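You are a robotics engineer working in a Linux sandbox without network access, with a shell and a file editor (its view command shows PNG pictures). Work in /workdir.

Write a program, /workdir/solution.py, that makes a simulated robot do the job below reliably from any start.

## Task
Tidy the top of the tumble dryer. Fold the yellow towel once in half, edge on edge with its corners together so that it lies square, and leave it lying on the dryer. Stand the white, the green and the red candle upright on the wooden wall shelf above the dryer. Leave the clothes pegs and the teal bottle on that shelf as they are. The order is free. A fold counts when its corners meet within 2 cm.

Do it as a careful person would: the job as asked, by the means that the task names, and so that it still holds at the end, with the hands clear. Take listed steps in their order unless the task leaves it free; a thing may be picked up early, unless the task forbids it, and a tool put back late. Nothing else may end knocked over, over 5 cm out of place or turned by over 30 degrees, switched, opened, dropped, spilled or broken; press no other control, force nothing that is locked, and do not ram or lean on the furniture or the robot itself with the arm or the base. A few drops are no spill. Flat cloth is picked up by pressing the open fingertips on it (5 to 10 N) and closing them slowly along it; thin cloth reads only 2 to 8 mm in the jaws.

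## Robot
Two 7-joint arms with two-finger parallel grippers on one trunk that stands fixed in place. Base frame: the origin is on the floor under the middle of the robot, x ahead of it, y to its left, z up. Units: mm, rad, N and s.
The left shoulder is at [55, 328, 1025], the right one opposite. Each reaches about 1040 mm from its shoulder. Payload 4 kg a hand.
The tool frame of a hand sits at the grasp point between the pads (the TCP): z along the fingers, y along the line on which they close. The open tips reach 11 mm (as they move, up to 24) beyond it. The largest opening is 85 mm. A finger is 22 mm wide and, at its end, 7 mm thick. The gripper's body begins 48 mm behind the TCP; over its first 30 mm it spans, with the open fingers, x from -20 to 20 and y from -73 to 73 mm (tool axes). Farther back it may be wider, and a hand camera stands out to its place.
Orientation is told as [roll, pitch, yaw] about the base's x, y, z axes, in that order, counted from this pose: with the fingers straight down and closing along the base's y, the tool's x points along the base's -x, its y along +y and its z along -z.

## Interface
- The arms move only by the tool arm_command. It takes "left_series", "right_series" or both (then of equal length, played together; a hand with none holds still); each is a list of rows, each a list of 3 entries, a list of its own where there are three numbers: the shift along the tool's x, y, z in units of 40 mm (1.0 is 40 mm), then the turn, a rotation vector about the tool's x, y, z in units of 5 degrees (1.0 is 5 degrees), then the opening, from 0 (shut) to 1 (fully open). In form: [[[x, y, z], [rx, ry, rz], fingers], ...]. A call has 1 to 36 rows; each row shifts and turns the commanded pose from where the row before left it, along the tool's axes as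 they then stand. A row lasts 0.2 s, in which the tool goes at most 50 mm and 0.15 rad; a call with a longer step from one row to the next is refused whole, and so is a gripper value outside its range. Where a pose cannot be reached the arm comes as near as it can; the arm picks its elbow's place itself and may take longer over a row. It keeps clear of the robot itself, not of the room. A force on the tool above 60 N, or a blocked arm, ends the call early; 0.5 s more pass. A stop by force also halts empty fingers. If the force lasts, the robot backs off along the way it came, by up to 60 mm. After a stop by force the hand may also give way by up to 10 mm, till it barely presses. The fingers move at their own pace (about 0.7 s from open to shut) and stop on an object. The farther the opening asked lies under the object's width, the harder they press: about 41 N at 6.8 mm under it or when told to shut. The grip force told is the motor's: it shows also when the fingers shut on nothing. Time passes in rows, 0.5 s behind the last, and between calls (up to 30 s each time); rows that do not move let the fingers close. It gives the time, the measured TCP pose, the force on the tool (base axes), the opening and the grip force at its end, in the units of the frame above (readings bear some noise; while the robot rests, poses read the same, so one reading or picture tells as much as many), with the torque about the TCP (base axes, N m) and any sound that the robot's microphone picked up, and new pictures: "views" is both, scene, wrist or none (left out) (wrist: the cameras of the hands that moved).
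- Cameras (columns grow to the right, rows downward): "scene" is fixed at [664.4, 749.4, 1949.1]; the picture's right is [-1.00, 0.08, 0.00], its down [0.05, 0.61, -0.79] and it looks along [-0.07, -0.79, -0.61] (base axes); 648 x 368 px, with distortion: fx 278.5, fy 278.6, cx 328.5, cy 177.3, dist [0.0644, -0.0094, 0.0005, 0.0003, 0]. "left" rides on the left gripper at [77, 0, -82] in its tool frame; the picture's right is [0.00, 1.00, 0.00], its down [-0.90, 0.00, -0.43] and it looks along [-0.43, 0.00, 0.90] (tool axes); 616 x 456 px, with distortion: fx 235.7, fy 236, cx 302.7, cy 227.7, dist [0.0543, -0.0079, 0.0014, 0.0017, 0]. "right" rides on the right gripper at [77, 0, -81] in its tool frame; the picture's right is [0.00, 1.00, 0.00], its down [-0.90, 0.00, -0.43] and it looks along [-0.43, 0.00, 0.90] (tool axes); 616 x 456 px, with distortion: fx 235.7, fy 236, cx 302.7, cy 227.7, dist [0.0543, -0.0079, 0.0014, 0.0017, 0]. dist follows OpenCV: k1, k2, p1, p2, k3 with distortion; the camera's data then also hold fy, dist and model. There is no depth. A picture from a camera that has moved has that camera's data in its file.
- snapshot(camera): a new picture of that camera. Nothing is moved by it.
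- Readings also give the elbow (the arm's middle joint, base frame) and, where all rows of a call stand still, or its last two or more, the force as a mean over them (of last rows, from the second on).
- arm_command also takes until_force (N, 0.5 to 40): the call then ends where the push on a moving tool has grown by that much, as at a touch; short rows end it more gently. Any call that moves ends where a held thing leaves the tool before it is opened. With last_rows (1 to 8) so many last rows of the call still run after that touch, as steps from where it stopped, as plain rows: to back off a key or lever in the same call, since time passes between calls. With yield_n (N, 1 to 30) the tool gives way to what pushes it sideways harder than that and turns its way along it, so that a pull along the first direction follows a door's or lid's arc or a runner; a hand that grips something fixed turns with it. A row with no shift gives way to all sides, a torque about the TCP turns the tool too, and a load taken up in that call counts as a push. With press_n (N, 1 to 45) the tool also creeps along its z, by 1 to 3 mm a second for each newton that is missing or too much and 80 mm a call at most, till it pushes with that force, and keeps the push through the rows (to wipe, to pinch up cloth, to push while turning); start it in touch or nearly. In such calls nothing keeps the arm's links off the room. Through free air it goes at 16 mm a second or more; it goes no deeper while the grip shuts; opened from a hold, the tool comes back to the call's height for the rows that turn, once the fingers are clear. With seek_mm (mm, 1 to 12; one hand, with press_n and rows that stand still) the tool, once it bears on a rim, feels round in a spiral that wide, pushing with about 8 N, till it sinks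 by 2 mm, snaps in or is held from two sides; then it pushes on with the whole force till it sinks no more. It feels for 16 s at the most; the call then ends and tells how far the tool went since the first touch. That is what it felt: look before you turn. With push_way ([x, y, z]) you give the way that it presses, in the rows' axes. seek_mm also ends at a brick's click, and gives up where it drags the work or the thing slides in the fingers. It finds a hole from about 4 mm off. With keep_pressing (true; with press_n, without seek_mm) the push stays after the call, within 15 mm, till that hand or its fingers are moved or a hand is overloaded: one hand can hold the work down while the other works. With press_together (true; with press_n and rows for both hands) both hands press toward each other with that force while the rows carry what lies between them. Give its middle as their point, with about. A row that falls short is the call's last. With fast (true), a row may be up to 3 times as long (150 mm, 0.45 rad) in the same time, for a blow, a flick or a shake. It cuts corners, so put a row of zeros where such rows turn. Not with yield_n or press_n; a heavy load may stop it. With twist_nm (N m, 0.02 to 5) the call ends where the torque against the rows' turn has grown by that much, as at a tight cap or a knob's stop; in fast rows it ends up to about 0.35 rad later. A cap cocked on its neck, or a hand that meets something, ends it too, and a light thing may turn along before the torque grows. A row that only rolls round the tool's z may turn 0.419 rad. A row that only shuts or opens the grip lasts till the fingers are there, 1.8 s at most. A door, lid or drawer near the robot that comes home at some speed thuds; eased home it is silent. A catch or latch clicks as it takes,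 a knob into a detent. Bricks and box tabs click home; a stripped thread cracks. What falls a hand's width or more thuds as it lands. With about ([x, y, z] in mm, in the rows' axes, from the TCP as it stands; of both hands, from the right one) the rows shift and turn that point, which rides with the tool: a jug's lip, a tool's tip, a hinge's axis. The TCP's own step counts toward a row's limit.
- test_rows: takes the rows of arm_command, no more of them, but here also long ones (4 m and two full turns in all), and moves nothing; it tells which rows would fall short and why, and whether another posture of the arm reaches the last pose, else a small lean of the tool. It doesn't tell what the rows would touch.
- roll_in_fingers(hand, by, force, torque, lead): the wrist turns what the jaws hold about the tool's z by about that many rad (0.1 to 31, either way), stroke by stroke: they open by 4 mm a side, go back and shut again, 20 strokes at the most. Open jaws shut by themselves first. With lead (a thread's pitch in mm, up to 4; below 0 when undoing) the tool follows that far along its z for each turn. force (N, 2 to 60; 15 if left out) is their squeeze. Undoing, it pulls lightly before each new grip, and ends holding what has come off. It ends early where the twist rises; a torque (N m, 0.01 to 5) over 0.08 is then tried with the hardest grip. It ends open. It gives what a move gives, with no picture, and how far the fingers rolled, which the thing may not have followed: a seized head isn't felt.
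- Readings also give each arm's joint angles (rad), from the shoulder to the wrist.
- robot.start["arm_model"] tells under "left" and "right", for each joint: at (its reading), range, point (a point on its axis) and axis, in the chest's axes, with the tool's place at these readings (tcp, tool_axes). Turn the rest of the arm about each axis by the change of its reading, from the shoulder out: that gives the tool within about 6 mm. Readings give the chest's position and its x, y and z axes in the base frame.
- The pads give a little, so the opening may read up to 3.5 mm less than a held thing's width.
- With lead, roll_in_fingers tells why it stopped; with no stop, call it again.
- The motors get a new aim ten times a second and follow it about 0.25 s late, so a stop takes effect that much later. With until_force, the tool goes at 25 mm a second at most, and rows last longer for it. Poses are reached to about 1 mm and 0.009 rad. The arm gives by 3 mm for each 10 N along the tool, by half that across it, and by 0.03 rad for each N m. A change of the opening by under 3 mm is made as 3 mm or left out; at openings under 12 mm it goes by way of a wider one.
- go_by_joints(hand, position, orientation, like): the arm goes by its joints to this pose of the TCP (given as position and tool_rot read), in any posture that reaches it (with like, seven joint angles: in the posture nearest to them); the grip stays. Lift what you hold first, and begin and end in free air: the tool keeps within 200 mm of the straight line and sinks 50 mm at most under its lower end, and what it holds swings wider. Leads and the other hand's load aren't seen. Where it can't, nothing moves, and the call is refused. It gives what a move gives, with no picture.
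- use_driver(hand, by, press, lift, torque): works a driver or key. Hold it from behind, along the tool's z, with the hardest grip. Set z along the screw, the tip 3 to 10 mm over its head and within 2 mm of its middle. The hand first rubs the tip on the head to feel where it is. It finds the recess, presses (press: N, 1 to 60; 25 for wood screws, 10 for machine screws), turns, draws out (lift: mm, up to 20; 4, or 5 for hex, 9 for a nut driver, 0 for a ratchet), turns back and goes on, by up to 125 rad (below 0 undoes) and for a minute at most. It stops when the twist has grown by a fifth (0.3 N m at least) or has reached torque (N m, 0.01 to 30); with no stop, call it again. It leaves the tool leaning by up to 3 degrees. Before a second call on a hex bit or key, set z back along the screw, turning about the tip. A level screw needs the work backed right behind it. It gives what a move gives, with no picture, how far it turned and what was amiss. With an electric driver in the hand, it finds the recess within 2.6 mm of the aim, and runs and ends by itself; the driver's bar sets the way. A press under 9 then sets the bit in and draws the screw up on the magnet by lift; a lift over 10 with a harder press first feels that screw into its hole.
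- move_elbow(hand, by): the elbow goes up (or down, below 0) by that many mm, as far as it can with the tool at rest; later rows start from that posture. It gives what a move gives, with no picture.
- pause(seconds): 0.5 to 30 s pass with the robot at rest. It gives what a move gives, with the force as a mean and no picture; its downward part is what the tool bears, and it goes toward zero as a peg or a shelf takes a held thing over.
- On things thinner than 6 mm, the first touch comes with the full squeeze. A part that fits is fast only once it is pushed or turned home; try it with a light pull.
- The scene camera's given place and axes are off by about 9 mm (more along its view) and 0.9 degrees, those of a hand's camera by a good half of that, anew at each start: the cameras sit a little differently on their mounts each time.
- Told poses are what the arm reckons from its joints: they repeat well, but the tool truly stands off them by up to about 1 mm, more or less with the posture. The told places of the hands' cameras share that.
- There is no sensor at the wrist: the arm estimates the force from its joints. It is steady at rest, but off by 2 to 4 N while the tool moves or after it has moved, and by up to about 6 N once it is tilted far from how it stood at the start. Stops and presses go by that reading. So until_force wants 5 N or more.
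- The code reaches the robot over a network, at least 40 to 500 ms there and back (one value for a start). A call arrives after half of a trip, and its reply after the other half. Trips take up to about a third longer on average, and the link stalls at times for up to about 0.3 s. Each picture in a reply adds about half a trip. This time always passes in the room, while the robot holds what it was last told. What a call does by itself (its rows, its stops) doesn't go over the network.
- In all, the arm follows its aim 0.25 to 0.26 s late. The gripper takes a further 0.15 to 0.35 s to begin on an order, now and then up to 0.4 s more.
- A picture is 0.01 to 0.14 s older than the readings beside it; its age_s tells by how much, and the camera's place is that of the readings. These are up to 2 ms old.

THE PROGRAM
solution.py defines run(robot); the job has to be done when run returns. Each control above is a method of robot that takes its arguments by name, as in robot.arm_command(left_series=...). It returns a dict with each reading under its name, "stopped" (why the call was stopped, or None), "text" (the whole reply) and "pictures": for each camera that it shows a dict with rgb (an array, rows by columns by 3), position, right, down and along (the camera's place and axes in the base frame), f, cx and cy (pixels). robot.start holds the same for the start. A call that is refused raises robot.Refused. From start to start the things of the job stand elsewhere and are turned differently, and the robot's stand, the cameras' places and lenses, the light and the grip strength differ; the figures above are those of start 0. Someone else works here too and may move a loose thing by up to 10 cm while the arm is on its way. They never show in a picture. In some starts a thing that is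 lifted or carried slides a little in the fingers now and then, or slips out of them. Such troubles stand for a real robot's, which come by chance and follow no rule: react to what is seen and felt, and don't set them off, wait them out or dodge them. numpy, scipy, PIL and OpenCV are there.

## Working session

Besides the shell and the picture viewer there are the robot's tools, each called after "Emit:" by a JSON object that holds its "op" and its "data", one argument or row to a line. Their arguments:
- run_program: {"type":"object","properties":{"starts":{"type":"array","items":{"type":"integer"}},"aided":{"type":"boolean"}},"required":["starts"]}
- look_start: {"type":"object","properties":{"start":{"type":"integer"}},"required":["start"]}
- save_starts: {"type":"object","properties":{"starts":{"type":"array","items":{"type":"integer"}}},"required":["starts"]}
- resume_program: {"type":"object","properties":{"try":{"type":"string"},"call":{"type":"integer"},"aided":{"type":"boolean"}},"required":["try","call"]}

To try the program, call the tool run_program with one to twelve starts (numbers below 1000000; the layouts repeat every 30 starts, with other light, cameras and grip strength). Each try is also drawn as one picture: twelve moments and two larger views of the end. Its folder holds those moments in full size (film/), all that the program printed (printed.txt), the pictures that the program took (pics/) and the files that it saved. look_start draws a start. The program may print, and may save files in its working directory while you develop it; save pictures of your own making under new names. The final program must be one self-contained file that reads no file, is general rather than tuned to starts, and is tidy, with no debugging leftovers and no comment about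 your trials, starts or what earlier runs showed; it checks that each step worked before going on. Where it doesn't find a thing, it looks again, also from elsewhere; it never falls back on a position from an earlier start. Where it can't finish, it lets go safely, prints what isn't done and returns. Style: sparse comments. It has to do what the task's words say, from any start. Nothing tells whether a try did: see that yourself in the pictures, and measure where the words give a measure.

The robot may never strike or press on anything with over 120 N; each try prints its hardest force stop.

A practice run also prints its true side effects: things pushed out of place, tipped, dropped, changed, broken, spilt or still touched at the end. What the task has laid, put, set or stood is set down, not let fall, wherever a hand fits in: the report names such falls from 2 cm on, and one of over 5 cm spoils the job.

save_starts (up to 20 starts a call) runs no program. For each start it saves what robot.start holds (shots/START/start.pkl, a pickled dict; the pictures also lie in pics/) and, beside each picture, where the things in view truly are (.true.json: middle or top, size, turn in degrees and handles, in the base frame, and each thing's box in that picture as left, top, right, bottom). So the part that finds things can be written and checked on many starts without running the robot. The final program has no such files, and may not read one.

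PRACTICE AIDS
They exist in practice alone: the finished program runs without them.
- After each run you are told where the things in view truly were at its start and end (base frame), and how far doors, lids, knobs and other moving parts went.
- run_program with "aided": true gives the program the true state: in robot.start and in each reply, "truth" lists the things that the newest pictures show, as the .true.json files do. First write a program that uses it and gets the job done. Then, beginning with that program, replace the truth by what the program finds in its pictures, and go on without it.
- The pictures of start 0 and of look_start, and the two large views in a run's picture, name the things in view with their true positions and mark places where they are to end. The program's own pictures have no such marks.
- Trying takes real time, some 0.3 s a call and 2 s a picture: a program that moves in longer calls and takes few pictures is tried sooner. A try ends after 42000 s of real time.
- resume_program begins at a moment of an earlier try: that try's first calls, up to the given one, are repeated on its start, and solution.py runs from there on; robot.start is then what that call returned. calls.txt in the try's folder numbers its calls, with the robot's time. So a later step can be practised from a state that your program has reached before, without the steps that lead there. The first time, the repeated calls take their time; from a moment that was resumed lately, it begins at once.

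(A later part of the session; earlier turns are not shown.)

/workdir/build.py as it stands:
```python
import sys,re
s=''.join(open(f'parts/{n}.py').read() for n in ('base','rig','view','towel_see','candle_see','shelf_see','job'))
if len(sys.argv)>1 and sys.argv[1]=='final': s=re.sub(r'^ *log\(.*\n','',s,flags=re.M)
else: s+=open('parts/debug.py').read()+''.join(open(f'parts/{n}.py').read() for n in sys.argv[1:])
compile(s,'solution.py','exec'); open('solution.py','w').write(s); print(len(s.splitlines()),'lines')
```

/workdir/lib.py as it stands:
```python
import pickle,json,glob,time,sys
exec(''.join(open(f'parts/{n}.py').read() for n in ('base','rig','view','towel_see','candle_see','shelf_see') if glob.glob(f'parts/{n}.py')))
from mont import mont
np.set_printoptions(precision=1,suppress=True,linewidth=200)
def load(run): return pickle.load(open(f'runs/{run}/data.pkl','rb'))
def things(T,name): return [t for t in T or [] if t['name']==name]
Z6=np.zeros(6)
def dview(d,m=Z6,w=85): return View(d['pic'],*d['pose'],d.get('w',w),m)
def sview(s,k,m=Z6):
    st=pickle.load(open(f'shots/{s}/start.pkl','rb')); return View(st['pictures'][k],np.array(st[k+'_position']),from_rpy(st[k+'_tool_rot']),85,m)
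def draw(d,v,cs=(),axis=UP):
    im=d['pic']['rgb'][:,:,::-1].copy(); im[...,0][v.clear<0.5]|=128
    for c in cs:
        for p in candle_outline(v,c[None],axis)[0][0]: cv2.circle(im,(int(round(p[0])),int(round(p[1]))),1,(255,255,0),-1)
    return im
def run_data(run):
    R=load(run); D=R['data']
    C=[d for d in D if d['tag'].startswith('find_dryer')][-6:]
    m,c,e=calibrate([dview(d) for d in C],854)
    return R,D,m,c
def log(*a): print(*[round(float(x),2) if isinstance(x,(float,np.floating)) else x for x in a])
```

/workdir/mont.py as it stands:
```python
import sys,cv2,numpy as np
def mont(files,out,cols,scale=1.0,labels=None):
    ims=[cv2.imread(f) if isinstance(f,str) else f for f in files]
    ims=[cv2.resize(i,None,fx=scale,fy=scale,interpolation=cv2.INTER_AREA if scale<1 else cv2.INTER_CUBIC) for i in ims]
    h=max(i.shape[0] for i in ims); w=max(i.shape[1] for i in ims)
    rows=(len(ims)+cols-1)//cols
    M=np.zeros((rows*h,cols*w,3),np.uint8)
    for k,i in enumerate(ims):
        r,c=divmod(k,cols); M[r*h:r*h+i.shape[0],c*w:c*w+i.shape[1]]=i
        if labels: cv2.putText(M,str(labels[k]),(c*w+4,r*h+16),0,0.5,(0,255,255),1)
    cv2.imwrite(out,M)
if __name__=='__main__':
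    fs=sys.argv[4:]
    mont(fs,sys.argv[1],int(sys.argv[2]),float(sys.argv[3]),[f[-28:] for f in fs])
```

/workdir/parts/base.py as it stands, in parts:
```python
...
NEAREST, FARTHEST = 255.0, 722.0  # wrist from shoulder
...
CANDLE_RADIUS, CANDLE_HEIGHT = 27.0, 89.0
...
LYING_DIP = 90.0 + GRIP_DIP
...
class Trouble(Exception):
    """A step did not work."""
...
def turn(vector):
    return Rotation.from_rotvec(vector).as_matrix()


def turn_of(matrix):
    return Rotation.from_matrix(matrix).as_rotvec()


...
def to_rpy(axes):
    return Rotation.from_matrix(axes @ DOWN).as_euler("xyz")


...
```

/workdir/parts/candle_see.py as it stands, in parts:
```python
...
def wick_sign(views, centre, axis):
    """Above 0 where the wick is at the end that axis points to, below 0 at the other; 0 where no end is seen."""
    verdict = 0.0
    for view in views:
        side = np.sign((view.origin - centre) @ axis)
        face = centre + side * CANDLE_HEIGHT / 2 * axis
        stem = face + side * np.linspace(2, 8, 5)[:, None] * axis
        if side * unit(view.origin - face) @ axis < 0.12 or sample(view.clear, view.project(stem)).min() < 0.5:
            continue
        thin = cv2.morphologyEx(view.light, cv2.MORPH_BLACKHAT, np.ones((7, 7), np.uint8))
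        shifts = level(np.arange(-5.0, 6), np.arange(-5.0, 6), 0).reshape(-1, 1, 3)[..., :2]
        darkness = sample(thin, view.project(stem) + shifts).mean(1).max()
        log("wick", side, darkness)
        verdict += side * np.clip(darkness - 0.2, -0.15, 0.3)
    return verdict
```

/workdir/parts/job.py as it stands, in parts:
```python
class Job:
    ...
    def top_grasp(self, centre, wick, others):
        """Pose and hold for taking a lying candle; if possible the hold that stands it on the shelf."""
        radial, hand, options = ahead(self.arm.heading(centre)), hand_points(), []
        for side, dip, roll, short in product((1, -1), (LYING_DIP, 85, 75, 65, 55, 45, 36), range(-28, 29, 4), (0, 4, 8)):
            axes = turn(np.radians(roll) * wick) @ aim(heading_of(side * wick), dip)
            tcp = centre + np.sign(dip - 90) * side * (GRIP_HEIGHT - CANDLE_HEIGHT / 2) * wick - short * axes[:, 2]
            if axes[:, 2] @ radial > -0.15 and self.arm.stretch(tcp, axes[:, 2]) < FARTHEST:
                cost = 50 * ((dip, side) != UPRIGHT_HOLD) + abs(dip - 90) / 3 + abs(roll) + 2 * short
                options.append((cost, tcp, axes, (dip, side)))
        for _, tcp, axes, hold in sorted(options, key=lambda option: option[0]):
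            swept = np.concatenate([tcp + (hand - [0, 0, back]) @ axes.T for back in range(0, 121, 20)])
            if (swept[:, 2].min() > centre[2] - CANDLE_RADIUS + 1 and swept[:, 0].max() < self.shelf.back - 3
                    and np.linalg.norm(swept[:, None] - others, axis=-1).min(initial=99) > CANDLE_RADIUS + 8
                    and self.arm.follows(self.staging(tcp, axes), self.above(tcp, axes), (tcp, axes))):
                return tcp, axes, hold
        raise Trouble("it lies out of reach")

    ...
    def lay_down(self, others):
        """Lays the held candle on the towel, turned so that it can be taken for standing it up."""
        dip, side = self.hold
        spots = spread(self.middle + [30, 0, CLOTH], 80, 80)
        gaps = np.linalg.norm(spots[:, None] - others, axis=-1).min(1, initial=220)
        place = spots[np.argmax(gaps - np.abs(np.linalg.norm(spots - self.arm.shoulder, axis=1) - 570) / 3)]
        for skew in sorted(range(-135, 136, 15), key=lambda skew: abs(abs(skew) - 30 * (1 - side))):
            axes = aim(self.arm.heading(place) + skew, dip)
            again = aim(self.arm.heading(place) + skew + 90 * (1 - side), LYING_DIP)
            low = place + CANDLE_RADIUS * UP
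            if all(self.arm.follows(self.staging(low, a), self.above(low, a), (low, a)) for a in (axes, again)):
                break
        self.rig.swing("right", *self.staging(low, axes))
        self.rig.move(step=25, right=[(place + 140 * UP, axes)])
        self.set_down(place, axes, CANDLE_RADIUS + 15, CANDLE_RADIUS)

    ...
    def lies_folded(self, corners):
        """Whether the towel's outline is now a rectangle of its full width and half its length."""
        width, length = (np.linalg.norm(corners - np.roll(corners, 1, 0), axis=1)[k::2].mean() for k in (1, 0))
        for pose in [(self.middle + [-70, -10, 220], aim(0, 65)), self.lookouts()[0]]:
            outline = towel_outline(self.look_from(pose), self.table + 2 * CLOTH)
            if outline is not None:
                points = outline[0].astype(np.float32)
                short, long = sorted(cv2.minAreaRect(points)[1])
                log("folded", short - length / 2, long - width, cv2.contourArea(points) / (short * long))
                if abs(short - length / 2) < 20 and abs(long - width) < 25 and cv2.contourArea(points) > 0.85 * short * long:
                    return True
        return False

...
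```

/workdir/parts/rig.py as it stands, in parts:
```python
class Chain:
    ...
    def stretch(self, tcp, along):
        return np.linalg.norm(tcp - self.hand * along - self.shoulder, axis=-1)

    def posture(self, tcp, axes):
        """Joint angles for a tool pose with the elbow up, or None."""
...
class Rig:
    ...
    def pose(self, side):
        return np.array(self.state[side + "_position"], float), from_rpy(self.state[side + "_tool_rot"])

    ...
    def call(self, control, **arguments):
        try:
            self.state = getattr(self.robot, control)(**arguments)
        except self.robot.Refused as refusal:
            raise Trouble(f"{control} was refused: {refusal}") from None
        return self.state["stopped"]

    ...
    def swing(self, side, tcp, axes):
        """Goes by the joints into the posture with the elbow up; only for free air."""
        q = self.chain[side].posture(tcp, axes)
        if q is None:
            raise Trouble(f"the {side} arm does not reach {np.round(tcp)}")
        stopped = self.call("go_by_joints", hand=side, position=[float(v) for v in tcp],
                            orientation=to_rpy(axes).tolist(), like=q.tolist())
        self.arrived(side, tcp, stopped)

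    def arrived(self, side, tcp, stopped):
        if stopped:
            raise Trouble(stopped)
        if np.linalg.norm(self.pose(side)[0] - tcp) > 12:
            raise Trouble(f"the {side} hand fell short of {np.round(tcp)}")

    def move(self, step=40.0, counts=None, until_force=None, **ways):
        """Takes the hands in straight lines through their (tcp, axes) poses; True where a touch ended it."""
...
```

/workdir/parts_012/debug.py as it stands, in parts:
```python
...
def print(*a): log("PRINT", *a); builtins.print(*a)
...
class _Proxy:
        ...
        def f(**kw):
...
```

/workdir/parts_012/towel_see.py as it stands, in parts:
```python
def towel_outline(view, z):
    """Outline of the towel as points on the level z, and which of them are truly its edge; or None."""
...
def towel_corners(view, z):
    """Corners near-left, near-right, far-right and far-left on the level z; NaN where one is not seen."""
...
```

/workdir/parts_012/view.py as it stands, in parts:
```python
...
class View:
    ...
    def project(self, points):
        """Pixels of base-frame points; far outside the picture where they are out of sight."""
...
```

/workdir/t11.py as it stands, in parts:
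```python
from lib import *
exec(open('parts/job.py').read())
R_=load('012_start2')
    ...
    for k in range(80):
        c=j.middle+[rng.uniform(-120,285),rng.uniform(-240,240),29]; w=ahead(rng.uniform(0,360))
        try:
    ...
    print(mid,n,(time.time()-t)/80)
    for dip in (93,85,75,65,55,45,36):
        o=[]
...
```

Emit:
{"op": "run_program", "data": {
  "starts": [8,9,15,16,18,19],
  "aided": true
}}

```text
start 8: the program ran to its end; ended at 536 s after 205 calls; force stops 0; side effects: none; picture: runs/013_start8/film.png
truly, at the start (base frame, mm): face towel middle [550.0, -121.0, 853.0], its own corners [[376.0, 59.0, 853.0], [374.0, -285.0, 853.0], [715.0, -293.0, 853.0], [717.0, 50.0, 853.0]], 100% lying open; tumble dryer top top [585.0, -120.0, 850.0], turned -90.0 degrees; pillar candle middle [786.0, 66.0, 894.0], turned -157.0 degrees; laundry shelf top [800.0, -340.0, 1450.0], turned -90.0 degrees; pillar candle middle [786.0, -382.0, 894.0], turned 98.0 degrees; pillar candle middle [834.0, -159.0, 894.0], turned 63.0 degrees; tumble dryer power button middle [294.0, -270.0, 760.0], slid to -0.0 (shut 0.0, open 2.0); tumble dryer program dial middle [286.0, -115.0, 776.0], turned to -0.0 degrees (shut 0.0, open 315.0); tumble dryer water tank middle [368.0, 68.0, 768.0], slid to 0.0 (shut 0.0, open 200.0)
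truly, at the end (base frame, mm): face towel middle [533.0, -120.0, 857.0], its own corners [[610.0, 58.0, 853.0], [601.0, -286.0, 853.0], [609.0, -292.0, 859.0], [612.0, 50.0, 858.0]], 53% lying open; tumble dryer top top [585.0, -120.0, 850.0], turned -90.0 degrees; pillar candle middle [757.0, -515.0, 1494.0], turned -168.0 degrees; pillar candle middle [755.0, -292.0, 1494.0], turned 176.0 degrees; pillar candle middle [756.0, -400.0, 1494.0], turned 20.0 degrees; tumble dryer program dial middle [286.0, -115.0, 776.0], turned to -0.0 degrees (shut 0.0, open 315.0); tumble dryer water tank middle [368.0, 68.0, 768.0], slid to 0.0 (shut 0.0, open 200.0)
truly, parts that move: tumble dryer power button slides from 0 (shut) to 2 (open) mm: -0 at the start, -0 to -0 on the way, -0 at the end; tumble dryer program dial turns from 0 (shut) to 315 (open) degrees: -0 at the start, -0 to -0 on the way, -0 at the end; tumble dryer water tank slides from 0 (shut) to 200 (open) mm: 0 at the start, 0 to 0 on the way, 0 at the end
The white candle: TEST DROP
The green candle: TEST DROP
Done.

start 9: the program ran to its end; ended at 498 s after 226 calls; force stops 0; side effects: none; picture: runs/013_start9/film.png
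truly, at the start (base frame, mm): face towel middle [550.0, -121.0, 853.0], its own corners [[376.0, 59.0, 853.0], [374.0, -285.0, 853.0], [715.0, -293.0, 853.0], [717.0, 50.0, 853.0]], 100% lying open; tumble dryer top top [585.0, -120.0, 850.0], turned -90.0 degrees; pillar candle middle [729.0, 121.0, 894.0], turned -173.0 degrees; laundry shelf top [800.0, -340.0, 1450.0], turned -90.0 degrees; pillar candle middle [772.0, -392.0, 894.0], turned -178.0 degrees; pillar candle middle [772.0, -215.0, 894.0], turned -72.0 degrees; tumble dryer start button middle [294.0, -375.0, 760.0], slid to -0.0 (shut 0.0, open 2.0); tumble dryer power button middle [294.0, -270.0, 760.0], slid to -0.0 (shut 0.0, open 2.0); tumble dryer program dial middle [286.0, -115.0, 776.0], turned to -0.0 degrees (shut 0.0, open 315.0); tumble dryer water tank middle [368.0, 68.0, 768.0], slid to 0.0 (shut 0.0, open 200.0)
truly, at the end (base frame, mm): face towel middle [529.0, -118.0, 856.0], its own corners [[610.0, 57.0, 853.0], [602.0, -286.0, 853.0], [607.0, -288.0, 859.0], [604.0, 54.0, 859.0]], 52% lying open; tumble dryer top top [585.0, -120.0, 850.0], turned -90.0 degrees; pillar candle middle [752.0, -299.0, 1494.0], turned -167.0 degrees; laundry shelf top [800.0, -340.0, 1450.0], turned -90.0 degrees; pillar candle middle [753.0, -408.0, 1494.0], turned -179.0 degrees; pillar candle middle [755.0, -527.0, 1494.0], turned -49.0 degrees; tumble dryer program dial middle [286.0, -115.0, 776.0], turned to -0.0 degrees (shut 0.0, open 315.0); tumble dryer water tank middle [368.0, 68.0, 768.0], slid to 0.0 (shut 0.0, open 200.0)
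truly, parts that move: tumble dryer start button slides from 0 (shut) to 2 (open) mm: -0 at the start, -0 to -0 on the way, -0 at the end; tumble dryer power button slides from 0 (shut) to 2 (open) mm: -0 at the start, -0 to -0 on the way, -0 at the end; tumble dryer program dial turns from 0 (shut) to 315 (open) degrees: -0 at the start, -0 to -0 on the way, -0 at the end; tumble dryer water tank slides from 0 (shut) to 200 (open) mm: 0 at the start, 0 to 0 on the way, 0 at the end
The white candle: TEST DROP
The red candle: TEST DROP
The red candle: go_by_joints was refused: it found no way there; nothing moved
Done.

start 15: the program ran to its end; ended at 472 s after 196 calls; force stops 0; side effects: none; picture: runs/013_start15/film.png
truly, at the start (base frame, mm): face towel middle [550.0, -121.0, 853.0], its own corners [[376.0, 59.0, 853.0], [374.0, -285.0, 853.0], [715.0, -293.0, 853.0], [717.0, 50.0, 853.0]], 100% lying open; tumble dryer top top [585.0, -120.0, 850.0], turned -90.0 degrees; pillar candle middle [795.0, -96.0, 894.0], turned 95.0 degrees; laundry shelf top [800.0, -340.0, 1450.0], turned -90.0 degrees; pillar candle middle [809.0, -368.0, 894.0], turned -169.0 degrees; pillar candle middle [767.0, -258.0, 894.0], turned 86.0 degrees; tumble dryer power button middle [294.0, -270.0, 760.0], slid to -0.0 (shut 0.0, open 2.0); tumble dryer program dial middle [286.0, -115.0, 776.0], turned to -0.0 degrees (shut 0.0, open 315.0); tumble dryer water tank middle [368.0, 68.0, 768.0], slid to 0.0 (shut 0.0, open 200.0)
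truly, at the end (base frame, mm): face towel middle [529.0, -120.0, 856.0], its own corners [[610.0, 57.0, 853.0], [603.0, -286.0, 853.0], [606.0, -291.0, 859.0], [605.0, 52.0, 859.0]], 53% lying open; tumble dryer top top [585.0, -120.0, 850.0], turned -90.0 degrees; pillar candle middle [754.0, -519.0, 1494.0], turned -46.0 degrees; laundry shelf top [800.0, -340.0, 1450.0], turned -90.0 degrees; pillar candle middle [756.0, -406.0, 1494.0], turned -173.0 degrees; pillar candle middle [752.0, -299.0, 1494.0], turned 109.0 degrees; tumble dryer program dial middle [286.0, -115.0, 776.0], turned to -0.0 degrees (shut 0.0, open 315.0); tumble dryer water tank middle [368.0, 68.0, 768.0], slid to 0.0 (shut 0.0, open 200.0)
truly, parts that move: tumble dryer power button slides from 0 (shut) to 2 (open) mm: -0 at the start, -0 to -0 on the way, -0 at the end; tumble dryer program dial turns from 0 (shut) to 315 (open) degrees: -0 at the start, -0 to -0 on the way, -0 at the end; tumble dryer water tank slides from 0 (shut) to 200 (open) mm: 0 at the start, 0 to 0 on the way, 0 at the end; tumble dryer drum turns from 0 (shut) to 120 (open) degrees: 0 at the start, 0 to 0 on the way, 0 at the end
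The red candle: TEST DROP
The white candle: TEST DROP
Done.

start 16: the program ran to its end; ended at 411 s after 167 calls; force stops 0; side effects: none; picture: runs/013_start16/film.png
truly, at the start (base frame, mm): face towel middle [550.0, -121.0, 853.0], its own corners [[376.0, 59.0, 853.0], [374.0, -285.0, 853.0], [715.0, -293.0, 853.0], [717.0, 50.0, 853.0]], 100% lying open; tumble dryer top top [585.0, -120.0, 850.0], turned -90.0 degrees; pillar candle middle [790.0, -12.0, 894.0], turned -131.0 degrees; laundry shelf top [800.0, -340.0, 1450.0], turned -90.0 degrees; pillar candle middle [687.0, -367.0, 894.0], turned 126.0 degrees; pillar candle middle [822.0, -164.0, 894.0], turned -75.0 degrees; tumble dryer start button middle [294.0, -375.0, 760.0], slid to -0.0 (shut 0.0, open 2.0); tumble dryer power button middle [294.0, -270.0, 760.0], slid to -0.0 (shut 0.0, open 2.0); tumble dryer program dial middle [286.0, -115.0, 776.0], turned to -0.0 degrees (shut 0.0, open 315.0); tumble dryer water tank middle [368.0, 68.0, 768.0], slid to 0.0 (shut 0.0, open 200.0)
truly, at the end (base frame, mm): face towel middle [530.0, -119.0, 856.0], its own corners [[608.0, 58.0, 853.0], [604.0, -285.0, 853.0], [609.0, -290.0, 859.0], [606.0, 54.0, 859.0]], 53% lying open; tumble dryer top top [585.0, -120.0, 850.0], turned -90.0 degrees; pillar candle middle [751.0, -297.0, 1494.0], turned -133.0 degrees; laundry shelf top [800.0, -340.0, 1450.0], turned -90.0 degrees; pillar candle middle [765.0, -522.0, 1494.0], turned -168.0 degrees; pillar candle middle [759.0, -406.0, 1494.0], turned -89.0 degrees; tumble dryer program dial middle [286.0, -115.0, 776.0], turned to -0.0 degrees (shut 0.0, open 315.0); tumble dryer water tank middle [368.0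, 68.0, 768.0], slid to 0.0 (shut 0.0, open 200.0)
truly, parts that move: tumble dryer start button slides from 0 (shut) to 2 (open) mm: -0 at the start, -0 to -0 on the way, -0 at the end; tumble dryer power button slides from 0 (shut) to 2 (open) mm: -0 at the start, -0 to -0 on the way, -0 at the end; tumble dryer program dial turns from 0 (shut) to 315 (open) degrees: -0 at the start, -0 to -0 on the way, -0 at the end; tumble dryer water tank slides from 0 (shut) to 200 (open) mm: 0 at the start, 0 to 0 on the way, 0 at the end
The green candle: TEST DROP
The white candle: TEST DROP
Done.

start 18: the program ran to its end; ended at 383 s after 167 calls; force stops 0; side effects: none; picture: runs/013_start18/film.png
truly, at the start (base frame, mm): face towel middle [550.0, -121.0, 853.0], its own corners [[376.0, 59.0, 853.0], [374.0, -285.0, 853.0], [715.0, -293.0, 853.0], [717.0, 50.0, 853.0]], 100% lying open; tumble dryer top top [585.0, -120.0, 850.0], turned -90.0 degrees; pillar candle middle [667.0, 146.0, 894.0], turned 141.0 degrees; laundry shelf top [800.0, -340.0, 1450.0], turned -90.0 degrees; pillar candle middle [813.0, -109.0, 894.0], turned 78.0 degrees; pillar candle middle [737.0, -379.0, 894.0], turned 98.0 degrees; tumble dryer start button middle [294.0, -375.0, 760.0], slid to -0.0 (shut 0.0, open 2.0); tumble dryer power button middle [294.0, -270.0, 760.0], slid to -0.0 (shut 0.0, open 2.0); tumble dryer program dial middle [286.0, -115.0, 776.0], turned to -0.0 degrees (shut 0.0, open 315.0); tumble dryer water tank middle [368.0, 68.0, 768.0], slid to 0.0 (shut 0.0, open 200.0)
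truly, at the end (base frame, mm): face towel middle [530.0, -120.0, 857.0], its own corners [[606.0, 57.0, 853.0], [600.0, -286.0, 853.0], [609.0, -292.0, 859.0], [610.0, 51.0, 857.0]], 53% lying open; tumble dryer top top [585.0, -120.0, 850.0], turned -90.0 degrees; pillar candle middle [786.0, -489.0, 1494.0], turned 113.0 degrees; pillar candle middle [755.0, -298.0, 1494.0], turned 71.0 degrees; pillar candle middle [754.0, -395.0, 1494.0], turned -100.0 degrees; tumble dryer program dial middle [286.0, -115.0, 776.0], turned to -0.0 degrees (shut 0.0, open 315.0); tumble dryer water tank middle [368.0, 68.0, 768.0], slid to 0.0 (shut 0.0, open 200.0)
truly, parts that move: tumble dryer start button slides from 0 (shut) to 2 (open) mm: -0 at the start, -0 to -0 on the way, -0 at the end; tumble dryer power button slides from 0 (shut) to 2 (open) mm: -0 at the start, -0 to -0 on the way, -0 at the end; tumble dryer program dial turns from 0 (shut) to 315 (open) degrees: -0 at the start, -0 to -0 on the way, -0 at the end; tumble dryer water tank slides from 0 (shut) to 200 (open) mm: 0 at the start, 0 to 0 on the way, 0 at the end
The white candle: TEST DROP
The red candle: TEST DROP
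Done.

start 19: the program ran to its end; ended at 401 s after 176 calls; force stops 0; side effects: none; picture: runs/013_start19/film.png
truly, at the start (base frame, mm): face towel middle [550.0, -121.0, 853.0], its own corners [[376.0, 59.0, 853.0], [374.0, -285.0, 853.0], [715.0, -293.0, 853.0], [717.0, 50.0, 853.0]], 100% lying open; tumble dryer top top [585.0, -120.0, 850.0], turned -90.0 degrees; pillar candle middle [638.0, 108.0, 894.0], turned 158.0 degrees; laundry shelf top [800.0, -340.0, 1450.0], turned -90.0 degrees; pillar candle middle [801.0, -79.0, 894.0], turned -144.0 degrees; pillar candle middle [770.0, -327.0, 894.0], turned -42.0 degrees; tumble dryer start button middle [294.0, -375.0, 760.0], slid to -0.0 (shut 0.0, open 2.0); tumble dryer power button middle [294.0, -270.0, 760.0], slid to -0.0 (shut 0.0, open 2.0); tumble dryer program dial middle [286.0, -115.0, 776.0], turned to -0.0 degrees (shut 0.0, open 315.0); tumble dryer water tank middle [368.0, 68.0, 768.0], slid to 0.0 (shut 0.0, open 200.0)
truly, at the end (base frame, mm): face towel middle [527.0, -121.0, 856.0], its own corners [[612.0, 53.0, 853.0], [595.0, -290.0, 853.0], [601.0, -292.0, 859.0], [603.0, 51.0, 859.0]], 53% lying open; tumble dryer top top [585.0, -120.0, 850.0], turned -90.0 degrees; pillar candle middle [759.0, -406.0, 1494.0], turned 38.0 degrees; pillar candle middle [755.0, -297.0, 1494.0], turned -159.0 degrees; pillar candle middle [759.0, -527.0, 1494.0], turned 134.0 degrees; tumble dryer program dial middle [286.0, -115.0, 776.0], turned to -0.0 degrees (shut 0.0, open 315.0); tumble dryer water tank middle [368.0, 68.0, 768.0], slid to 0.0 (shut 0.0, open 200.0)
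truly, parts that move: tumble dryer start button slides from 0 (shut) to 2 (open) mm: -0 at the start, -0 to -0 on the way, -0 at the end; tumble dryer power button slides from 0 (shut) to 2 (open) mm: -0 at the start, -0 to -0 on the way, -0 at the end; tumble dryer program dial turns from 0 (shut) to 315 (open) degrees: -0 at the start, -0 to -0 on the way, -0 at the end; tumble dryer water tank slides from 0 (shut) to 200 (open) mm: 0 at the start, 0 to 0 on the way, 0 at the end
The white candle: TEST DROP
The red candle: TEST DROP
Done.
```

```bash
cd /workdir && for s in 8 9 15 16 18 19; do echo "== $s"; grep "^survey\|^study\|^wick\|^top\|^confirm\|^set\|^PRINT\|^folded\|^pinch\|^again\|^held" runs/013_start$s/log.txt | grep -v "^survey.*\[0. 0. 1.\]" | cut -c1-120 | awk '/^wick/{printf "%s ",$2"/"$3; next} /^confirm/{printf "c%s ",$NF; next} /^set/{next} /^held/{printf "h%s/%s ",$3,$4; next} {print}'; grep "stands" -B1 runs/013_start$s/log.txt | grep PIC | tail -1 | sed 's/.*\]\], //; s/.*854.0\], //' ; done; grep -h "^survey.*\[0. 0. 1.\]" runs/013_start*/log.txt | awk '{print $2, $(NF-2), $(NF-1)}' | sort | uniq | awk '{a[$1]=a[$1]" "$2"/"$3} END{for(k in a) print k, a[k]}'; grep -B3 REFUSED runs/013_start9/log.txt | cut -c1-250
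```

```text
== 8
c0.77 c0.57 PRINT The white candle: TEST DROP
survey white [ 761.2 -149.2  879.3] [-0.5  0.8  0. ] 0.34 0.67 0.67
c0.73 c0.76 PRINT The green candle: TEST DROP
survey green [678.7 -62.7 879.3] [-0.9  0.4  0. ] 0.16 0.7 0.7
survey white [ 761.2 -149.2  879.3] [-0.5  0.8  0. ] 0.34 0.69 0.69
study green [678.2 -64.2 879.3] [-0.9  0.4  0. ] 3 0.76
1.0/0.1 top [ 0.9 -0.4 -0. ] [688.7 -68.9 879.3] [ 0.   0.1 -1. ] (93.0, 1)
c0.49 1.0/0.93 h54.0/0.69 survey white [ 761.2 -149.2  879.3] [-0.5  0.9  0. ] 0.34 0.66 0.66
study white [ 760.2 -151.2  879.3] [-0.5  0.8  0. ] 3 0.69
1.0/0.1 top [ 0.5 -0.8 -0. ] [ 754.1 -141.5  879.3] [ 0.2 -0.2 -1. ] (75, 1)
c0.47 survey white [ 583.7 -192.2  879.3] [1.  0.2 0. ] 0.33 0.87 0.87
c0.73 c0.79 h56.0/0.83 survey white [ 583.7 -192.7  879.3] [1.  0.2 0. ] 0.34 0.87 0.87
study white [ 584.7 -192.7  879.3] [1.  0.2 0. ] 3 0.82
-1.0/0.11 -1.0/0.08 top [1.  0.2 0. ] [ 595.9 -189.9  879.3] [-0.1 -0.  -1. ] (93.0, 1)
c0.79 1.0/1.07 h75.0/0.56 again [nan 1.6 0.3 nan]
pinch [6.4, 7.5]
pinch [6.0, 6.8]
folded 13.32 14.77 0.87
PRINT Done.
(757, -515, 1494, 0), (755, -292, 1494, 0), (756, -400, 1494, 0)]
== 9
c0.71 c0.53 PRINT The white candle: TEST DROP
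c0.72 c0.69 h80.0/0.43 c0.78 c0.74 PRINT The red candle: TEST DROP
survey red [783.6  34.  876.9] [0.9 0.5 0. ] 0.24 0.72 0.72
c0.72 c0.73 h57.0/0.48 survey red [783.1  34.5 876.9] [0.8 0.5 0. ] 0.24 0.71 0.71
study red [781.1  31.5 876.9] [0.8 0.5 0. ] 3 0.69
-1.0/0.01 -1.0/0.03 -1.0/0.05 top [0.8 0.5 0. ] [771.4  25.4 876.9] [ 0.4  0.2 -0.9] (65, 1)
c0.87 survey red [ 594.6 -192.5  876.9] [1.  0.2 0. ] 0.22 0.75 0.75
study red [ 594.6 -192.   876.9] [1.  0.3 0. ] 3 0.66
-1.0/0.04 -1.0/0.05 top [1.  0.3 0. ] [ 605.7 -188.8  876.9] [-0.1 -0.  -1. ] (93.0, 1)
c0.69 PRINT The red candle: go_by_joints was refused: it found no way there; nothing moved
survey red [ 567.1 -200.5  876.9] [1.  0.2 0. ] 0.24 0.8 0.8
study red [ 566.6 -198.5  876.9] [1.  0.3 0. ] 3 0.65
-1.0/0.03 -1.0/0.05 top [1.  0.3 0. ] [ 577.7 -195.3  876.9] [-0.1 -0.  -1. ] (93.0, 1)
c0.68 1.0/1.26 h56.0/0.81 again [nan 1.6 1.9 nan]
pinch [7.6, 7.6]
pinch [6.8, 6.4]
folded 12.21 10.13 0.89
PRINT Done.
(752, -299, 1494, 0), (753, -408, 1494, 0), (755, -527, 1494, 0)]
== 15
c0.79 c0.82 PRINT The red candle: TEST DROP
c0.47 c0.56 h52.0/0.77 c0.72 c0.57 PRINT The white candle: TEST DROP
survey white [821.1 -98.1 880.3] [-1.   0.1  0. ] 0.37 0.77 0.77
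c0.76 c0.75 h58.0/0.52 survey white [820.6 -98.1 880.3] [-1.   0.1  0. ] 0.36 0.77 0.77
study white [820.6 -99.1 880.3] [-1.   0.1  0. ] 3 0.66
1.0/0.11 1.0/0.07 top [ 1.  -0.1 -0. ] [809.2 -97.9 880.3] [ 0.4 -0.  -0.9] (65, 1)
c0.57 survey white [ 589.1 -191.1  880.3] [1.  0.2 0. ] 0.38 0.9 0.9
study white [ 590.1 -191.6  880.3] [1.  0.2 0. ] 3 0.84
-1.0/0.12 -1.0/0.07 top [1.  0.2 0. ] [ 601.3 -188.8  880.3] [-0.1 -0.  -1. ] (93.0, 1)
c0.78 1.0/1.52 h55.0/0.47 again [nan 1.2 2.1 nan]
pinch [5.2, 5.2]
pinch [5.2, 5.2]
folded 12.2 8.25 0.9
PRINT Done.
(754, -519, 1494, 0), (756, -406, 1494, 0), (752, -299, 1494, 0)]
== 16
c0.72 c0.72 PRINT The green candle: TEST DROP
survey green [ 683.  -366.1  879.2] [0.6 0.8 0. ] 0.1 0.65 0.65
c0.71 c0.51 PRINT The white candle: TEST DROP
survey green [ 682.5 -366.1  879.2] [0.6 0.8 0. ] 0.1 0.65 0.65
c0.79 c0.47 h65.0/0.37 survey green [ 682.5 -365.6  879.2] [0.6 0.8 0. ] 0.1 0.64 0.64
c0.72 c0.72 h62.0/0.82 survey green [ 682.  -365.6  879.2] [0.6 0.8 0. ] 0.1 0.63 0.63
study green [ 682.5 -368.6  879.2] [0.6 0.8 0. ] 3 0.7
-1.0/0.35 top [-0.6 -0.8 -0. ] [ 676.  -378.1  879.2] [ 0.  0. -1.] (93.0, 1)
c0.67 1.0/0.98 h67.0/0.41 again [nan 2.3 2.6 nan]
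pinch [7.1, 6.5]
pinch [6.8, 6.5]
folded 11.89 5.82 0.9
PRINT Done.
(751, -297, 1494, 0), (765, -522, 1494, 0), (759, -406, 1494, 0)]
== 18
c0.73 c0.51 PRINT The white candle: TEST DROP
c0.76 c0.77 PRINT The red candle: TEST DROP
survey red [ 633.1 -294.9  880.8] [0.4 0.9 0. ] 0.13 0.72 0.72
c0.74 c0.61 h58.0/0.43 survey red [ 632.6 -293.9  880.8] [0.4 0.9 0. ] 0.14 0.7 0.7
c0.72 c0.65 h59.0/0.72 survey red [ 633.1 -295.4  880.8] [0.4 0.9 0. ] 0.13 0.73 0.73
study red [ 633.1 -293.9  880.8] [0.4 0.9 0. ] 3 0.74
-1.0/0.34 top [-0.4 -0.9 -0. ] [ 628.  -304.2  880.8] [ 0.  0. -1.] (93.0, 1)
c0.72 1.0/1.24 h55.0/0.82 again [nan 1.5 1.  nan]
pinch [6.8, 6.8]
pinch [6.5, 6.5]
folded 13.67 12.27 0.88
PRINT Done.
(786, -489, 1494, 0), (755, -298, 1494, 0), (754, -395, 1494, 0)]
== 19
c0.73 c0.48 PRINT The white candle: TEST DROP
survey white [492.1 105.9 879.9] [-0.6  0.8  0. ] 0.39 0.76 0.76
c0.8 c0.81 PRINT The red candle: TEST DROP
survey red [577.1 112.9 879.9] [-0.3  0.9  0. ] 0.25 0.74 0.74
survey white [492.1 104.9 879.9] [-0.6  0.8  0. ] 0.39 0.74 0.74
c0.72 c0.6 h58.0/0.59 survey red [577.1 112.4 879.9] [-0.3  0.9  0. ] 0.26 0.74 0.74
survey white [492.1 104.4 879.9] [-0.6  0.8  0. ] 0.4 0.73 0.73
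study white [492.1 104.9 879.9] [-0.6  0.8  0. ] 3 0.77
-1.0/0.19 top [-0.6  0.8  0. ] [485.7 114.4 879.9] [ 0. -0. -1.] (93.0, 1)
c0.69 1.0/1.11 h57.0/0.6 survey red [577.1 112.9 879.9] [-0.3  0.9  0. ] 0.26 0.75 0.75
study red [577.6 113.9 879.9] [-0.3  1.   0. ] 3 0.75
-1.0/0.06 top [-0.3  1.   0. ] [574.1 124.8 879.9] [ 0.1 -0.  -1. ] (93.0, 1)
c0.71 1.0/1.13 h56.0/0.83 again [nan 1.3 1.4 nan]
pinch [8.3, 7.9]
pinch [4.7, 4.3]
folded 13.06 8.19 0.89
PRINT Done.
(759, -406, 1494, 0), (755, -297, 1494, 0), (759, -527, 1494, 0)]
red  0.53/0.21 0.54/0.2 0.65/0.18 0.69/0.39 0.71/0.39 0.73/0.26 0.74/0.25 0.74/0.26 0.78/0.26 0.78/0.28 0.79/0.26 0.79/0.33
white  0.61/0.42 0.61/0.43 0.63/0.41 0.66/0.41 0.67/0.42 0.71/0.38 0.71/0.41 0.71/0.44 0.72/0.42 0.73/0.41 0.73/0.42 0.75/0.42 0.81/0.42
green  0.62/0.29 0.66/0.28 0.66/0.38 0.69/0.38 0.72/0.22 0.73/0.2 0.73/0.21 0.73/0.22 0.75/0.37 0.75/0.41 0.76/0.36 0.77/0.41 0.78/0.41 0.78/0.42
# 158 shelve_candles>shelve_next>pick_lying>close_on arm_c 353.9 ([606.1, -188.9, 896.2], 53.6, [0.0, 0.4, -3.7], [0.2, 0.8, -0.0, 1.2, 0.0, 1.2, 0.0])  
# 159 shelve_candles>shelve_next>pick_lying>close_on arm_c 355.3 ([610.8, -187.7, 987.8], 53.6, [0.0, -0.9, -4.0], [0.2, 0.7, -0.0, 1.0, 0.0, 1.5, 0.0])  
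# 160 shelve_candles>shelve_next>pick_lying>withdraw arm_c 357.2 ([535.7, -206.6, 1088.0], 53.6, [1.2, 0.2, -2.6], [0.2, 0.5, -0.0, 1.1, 0.0, 1.6, 0.0])  
# 161 shelve_candles>shelve_next>pick_lying go_by_joints REFUSED it found no way there; nothing moved
```

```bash
cd /workdir && grep -h "^held\|^set" runs/013_start{8,9,16}/log.txt | cut -c1-90; python - <<'E'
from lib import *
ims=[]
for s in (8,9,19):
    R_,D,m,c=run_data(f'013_start{s}')
    d=[d for d in D if 'lies_folded' in d['tag']][0]; v=dview(d,m)
    o=towel_outline(v,858); im=d['pic']['rgb'][:,:,::-1].copy()
    for p in v.project(np.c_[o[0],np.full(len(o[0]),858)]): cv2.circle(im,(int(p[0]),int(p[1])),0,(255,0,0),-1)
    ims.append(im); print(towel_corners(v,858), things(d['truth'],'face towel')[0]['own_corners'])
cv2.imwrite('v/f.png',np.hstack(ims))
E
```

```text
held green 54.0 0.69
set [-0.7  0.3 53.3] 56.0 [1.1, 3.9, 1.3]
set [-0.1  0.2 49.6] 42.0 [0.0, 1.4, 1.8]
held red 56.0 0.83
set [-1.3  0.2 55.2] 56.0 [2.0, 2.0, 0.1]
held white 75.0 0.56
set [-0.4  0.3 81.2] 75.0 [1.0, 1.6, -0.1]
held white 80.0 0.43
set [-0.6  0.7 51.8] 80.0 [-0.7, 3.4, 1.5]
held green 57.0 0.48
set [-0.7 -0.6 52.6] 57.0 [2.5, 2.4, 0.5]
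set [ 1.5  0.7 29.1] 42.0 [0.6, 0.5, 1.2]
set [ 0.2 -0.3 24. ] 42.0 [0.4, 0.6, 1.1]
held red 56.0 0.81
set [-1.7  0.4 53.4] 56.0 [1.5, 3.6, 0.0]
held white 65.0 0.37
set [-0.4  0.7 62.9] 65.0 [2.0, -1.0, -0.7]
held red 62.0 0.82
set [ 0.   0.2 60. ] 62.0 [2.4, -1.3, -0.8]
held green 67.0 0.41
set [-1.5  0.5 66.8] 67.0 [1.0, 0.0, -0.2]
[[   nan    nan    nan]
 [   nan    nan    nan]
 [ 611.3 -291.7  858. ]
 [ 611.5   57.8  858. ]] [[610.0, 58.0, 853.0], [601.0, -286.0, 853.0], [609.0, -292.0, 859.0], [612.0, 50.0, 858.0]]
[[ 442.6   50.8  858. ]
 [   nan    nan    nan]
 [ 611.6 -288.3  858. ]
 [ 610.6   56.6  858. ]] [[610.0, 57.0, 853.0], [602.0, -286.0, 853.0], [607.0, -288.0, 859.0], [604.0, 54.0, 859.0]]
[[ 442.    48.7  858. ]
 [   nan    nan    nan]
 [ 603.3 -293.2  858. ]
 [ 610.7   52.3  858. ]] [[612.0, 53.0, 853.0], [595.0, -290.0, 853.0], [601.0, -292.0, 859.0], [603.0, 51.0, 859.0]]
```

View /workdir/v/f.png

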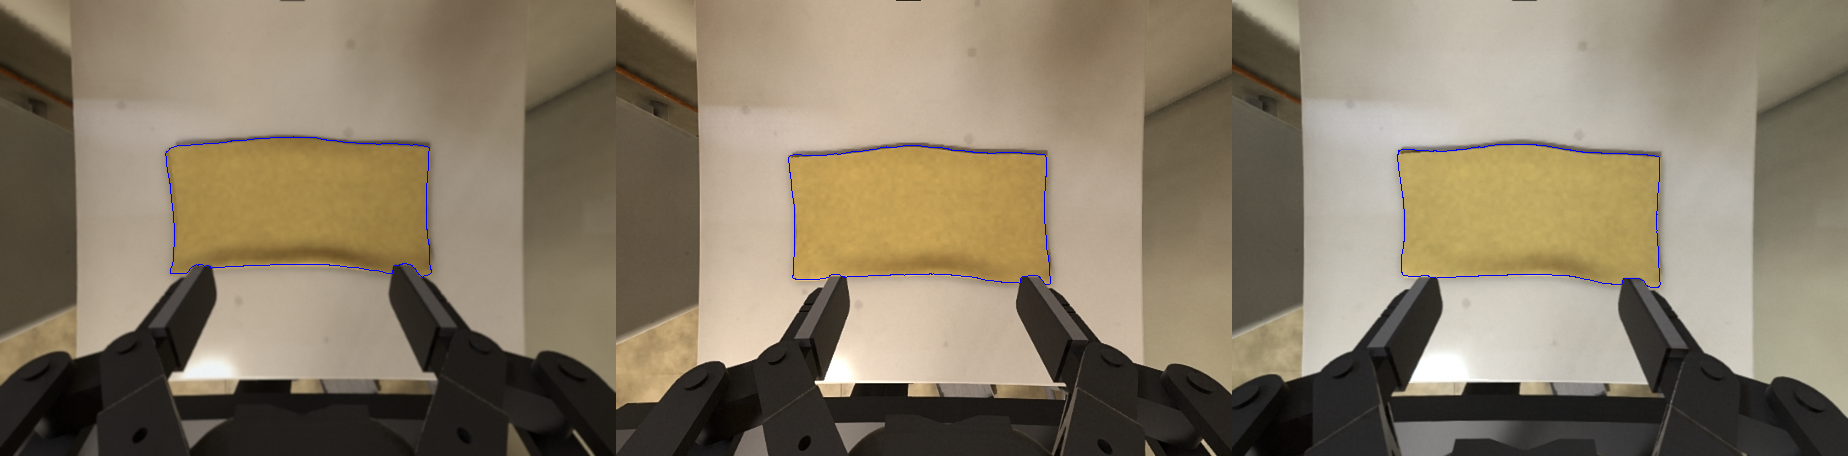

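```bash
cd /workdir && python - <<'E'
def sub(f,a,b):
    s=open(f).read(); assert s.count(a)==1,(f,a,s.count(a)); open(f,'w').write(s.replace(a,b))
J='parts/job.py'
sub('parts/rig.py','''        q = self.chain[side].posture(tcp, axes)
        if q is None:
            raise Trouble(f"the {side} arm does not reach {np.round(tcp)}")
        stopped = self.call("go_by_joints", hand=side, position=[float(v) for v in tcp],
                            orientation=to_rpy(axes).tolist(), like=q.tolist())
        self.arrived(side, tcp, stopped)
''','''        q = self.chain[side].posture(tcp, axes)
        if q is None:
            raise Trouble(f"the {side} arm does not reach {np.round(tcp)}")
        goal = dict(hand=side, position=tcp.tolist(), orientation=to_rpy(axes).tolist(), like=q.tolist())
        try:
            stopped = self.call("go_by_joints", **goal)
        except Trouble:
            here, facing = self.pose(side)
            self.move(**{side: [((here + tcp) / 2, facing @ turn(turn_of(facing.T @ axes) / 2))]})
            stopped = self.call("go_by_joints", **goal)
        self.arrived(side, tcp, stopped)
''')
sub('parts/rig.py','''"""Goes by the joints into the posture with the elbow up; only for free air."""''','''"""Goes by the joints into the posture with the elbow up, from half way if need be; only for free air."""''')
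sub('parts/candle_see.py','np.clip(darkness - 0.2, -0.15, 0.3)','np.clip(darkness - 0.25, -0.15, 0.3)')
sub(J,'''        for side, dip, roll, short in product((1, -1), (LYING_DIP, 85, 75, 65, 55, 45, 36), range(-28, 29, 4), (0, 4, 8)):
''','''        dips = (LYING_DIP, 85, 75, 65, 55, 45, 36)
        for side, dip, roll, short in product((1, -1), dips, range(-32, 33, 4), (0, 4, 8, 11)):
''')
sub(J,'''            if axes[:, 2] @ radial > -0.15 and self.arm.stretch(tcp, axes[:, 2]) < FARTHEST:
''','''            if (dip < 90 or short <= 4) and axes[:, 2] @ radial > -0.15 and self.arm.stretch(tcp, axes[:, 2]) < FARTHEST:
''')
sub(J,"swept[:, 2].min() > centre[2] - CANDLE_RADIUS + 1 and","swept[:, 2].min() > self.table + 1.5 and")
sub(J,"CANDLE_RADIUS + 15, CANDLE_RADIUS)","CANDLE_RADIUS + 25, CANDLE_RADIUS)")
sub(J,"if abs(short - length / 2) < 20 and abs(long - width) < 25 and cv2.contourArea(points) > 0.85 * short * long:","if abs(short - length / 2) < 25 and abs(long - width) < 25 and cv2.contourArea(points) > 0.8 * short * long:")
E
sed -i 's/rng.uniform(-120,285)/rng.uniform(150,285)/; s/^    for dip in (93,85,75,65,55,45,36):/    for dip in ():/' t11.py; python t11.py; python build.py
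```

```text
  none [829.4 134.3 879. ] -121.48053817855222
[550, -70, 850] {'direct': 20, 'other': 59, 'none': 1} 0.060681012272834775
[600, -270, 850] {'direct': 17, 'other': 63, 'none': 0} 0.05821743905544281
  none [868.2 142.  879. ] 64.23178488998724
  none [854.8  88.7 879. ] 65.9053650249509
  none [827.8  71.8 879. ] 92.08892612270243
  none [865.    2.1 879. ] 76.53029738244443
[600, -70, 850] {'direct': 12, 'other': 64, 'none': 4} 0.05605989694595337
1069 lines
```

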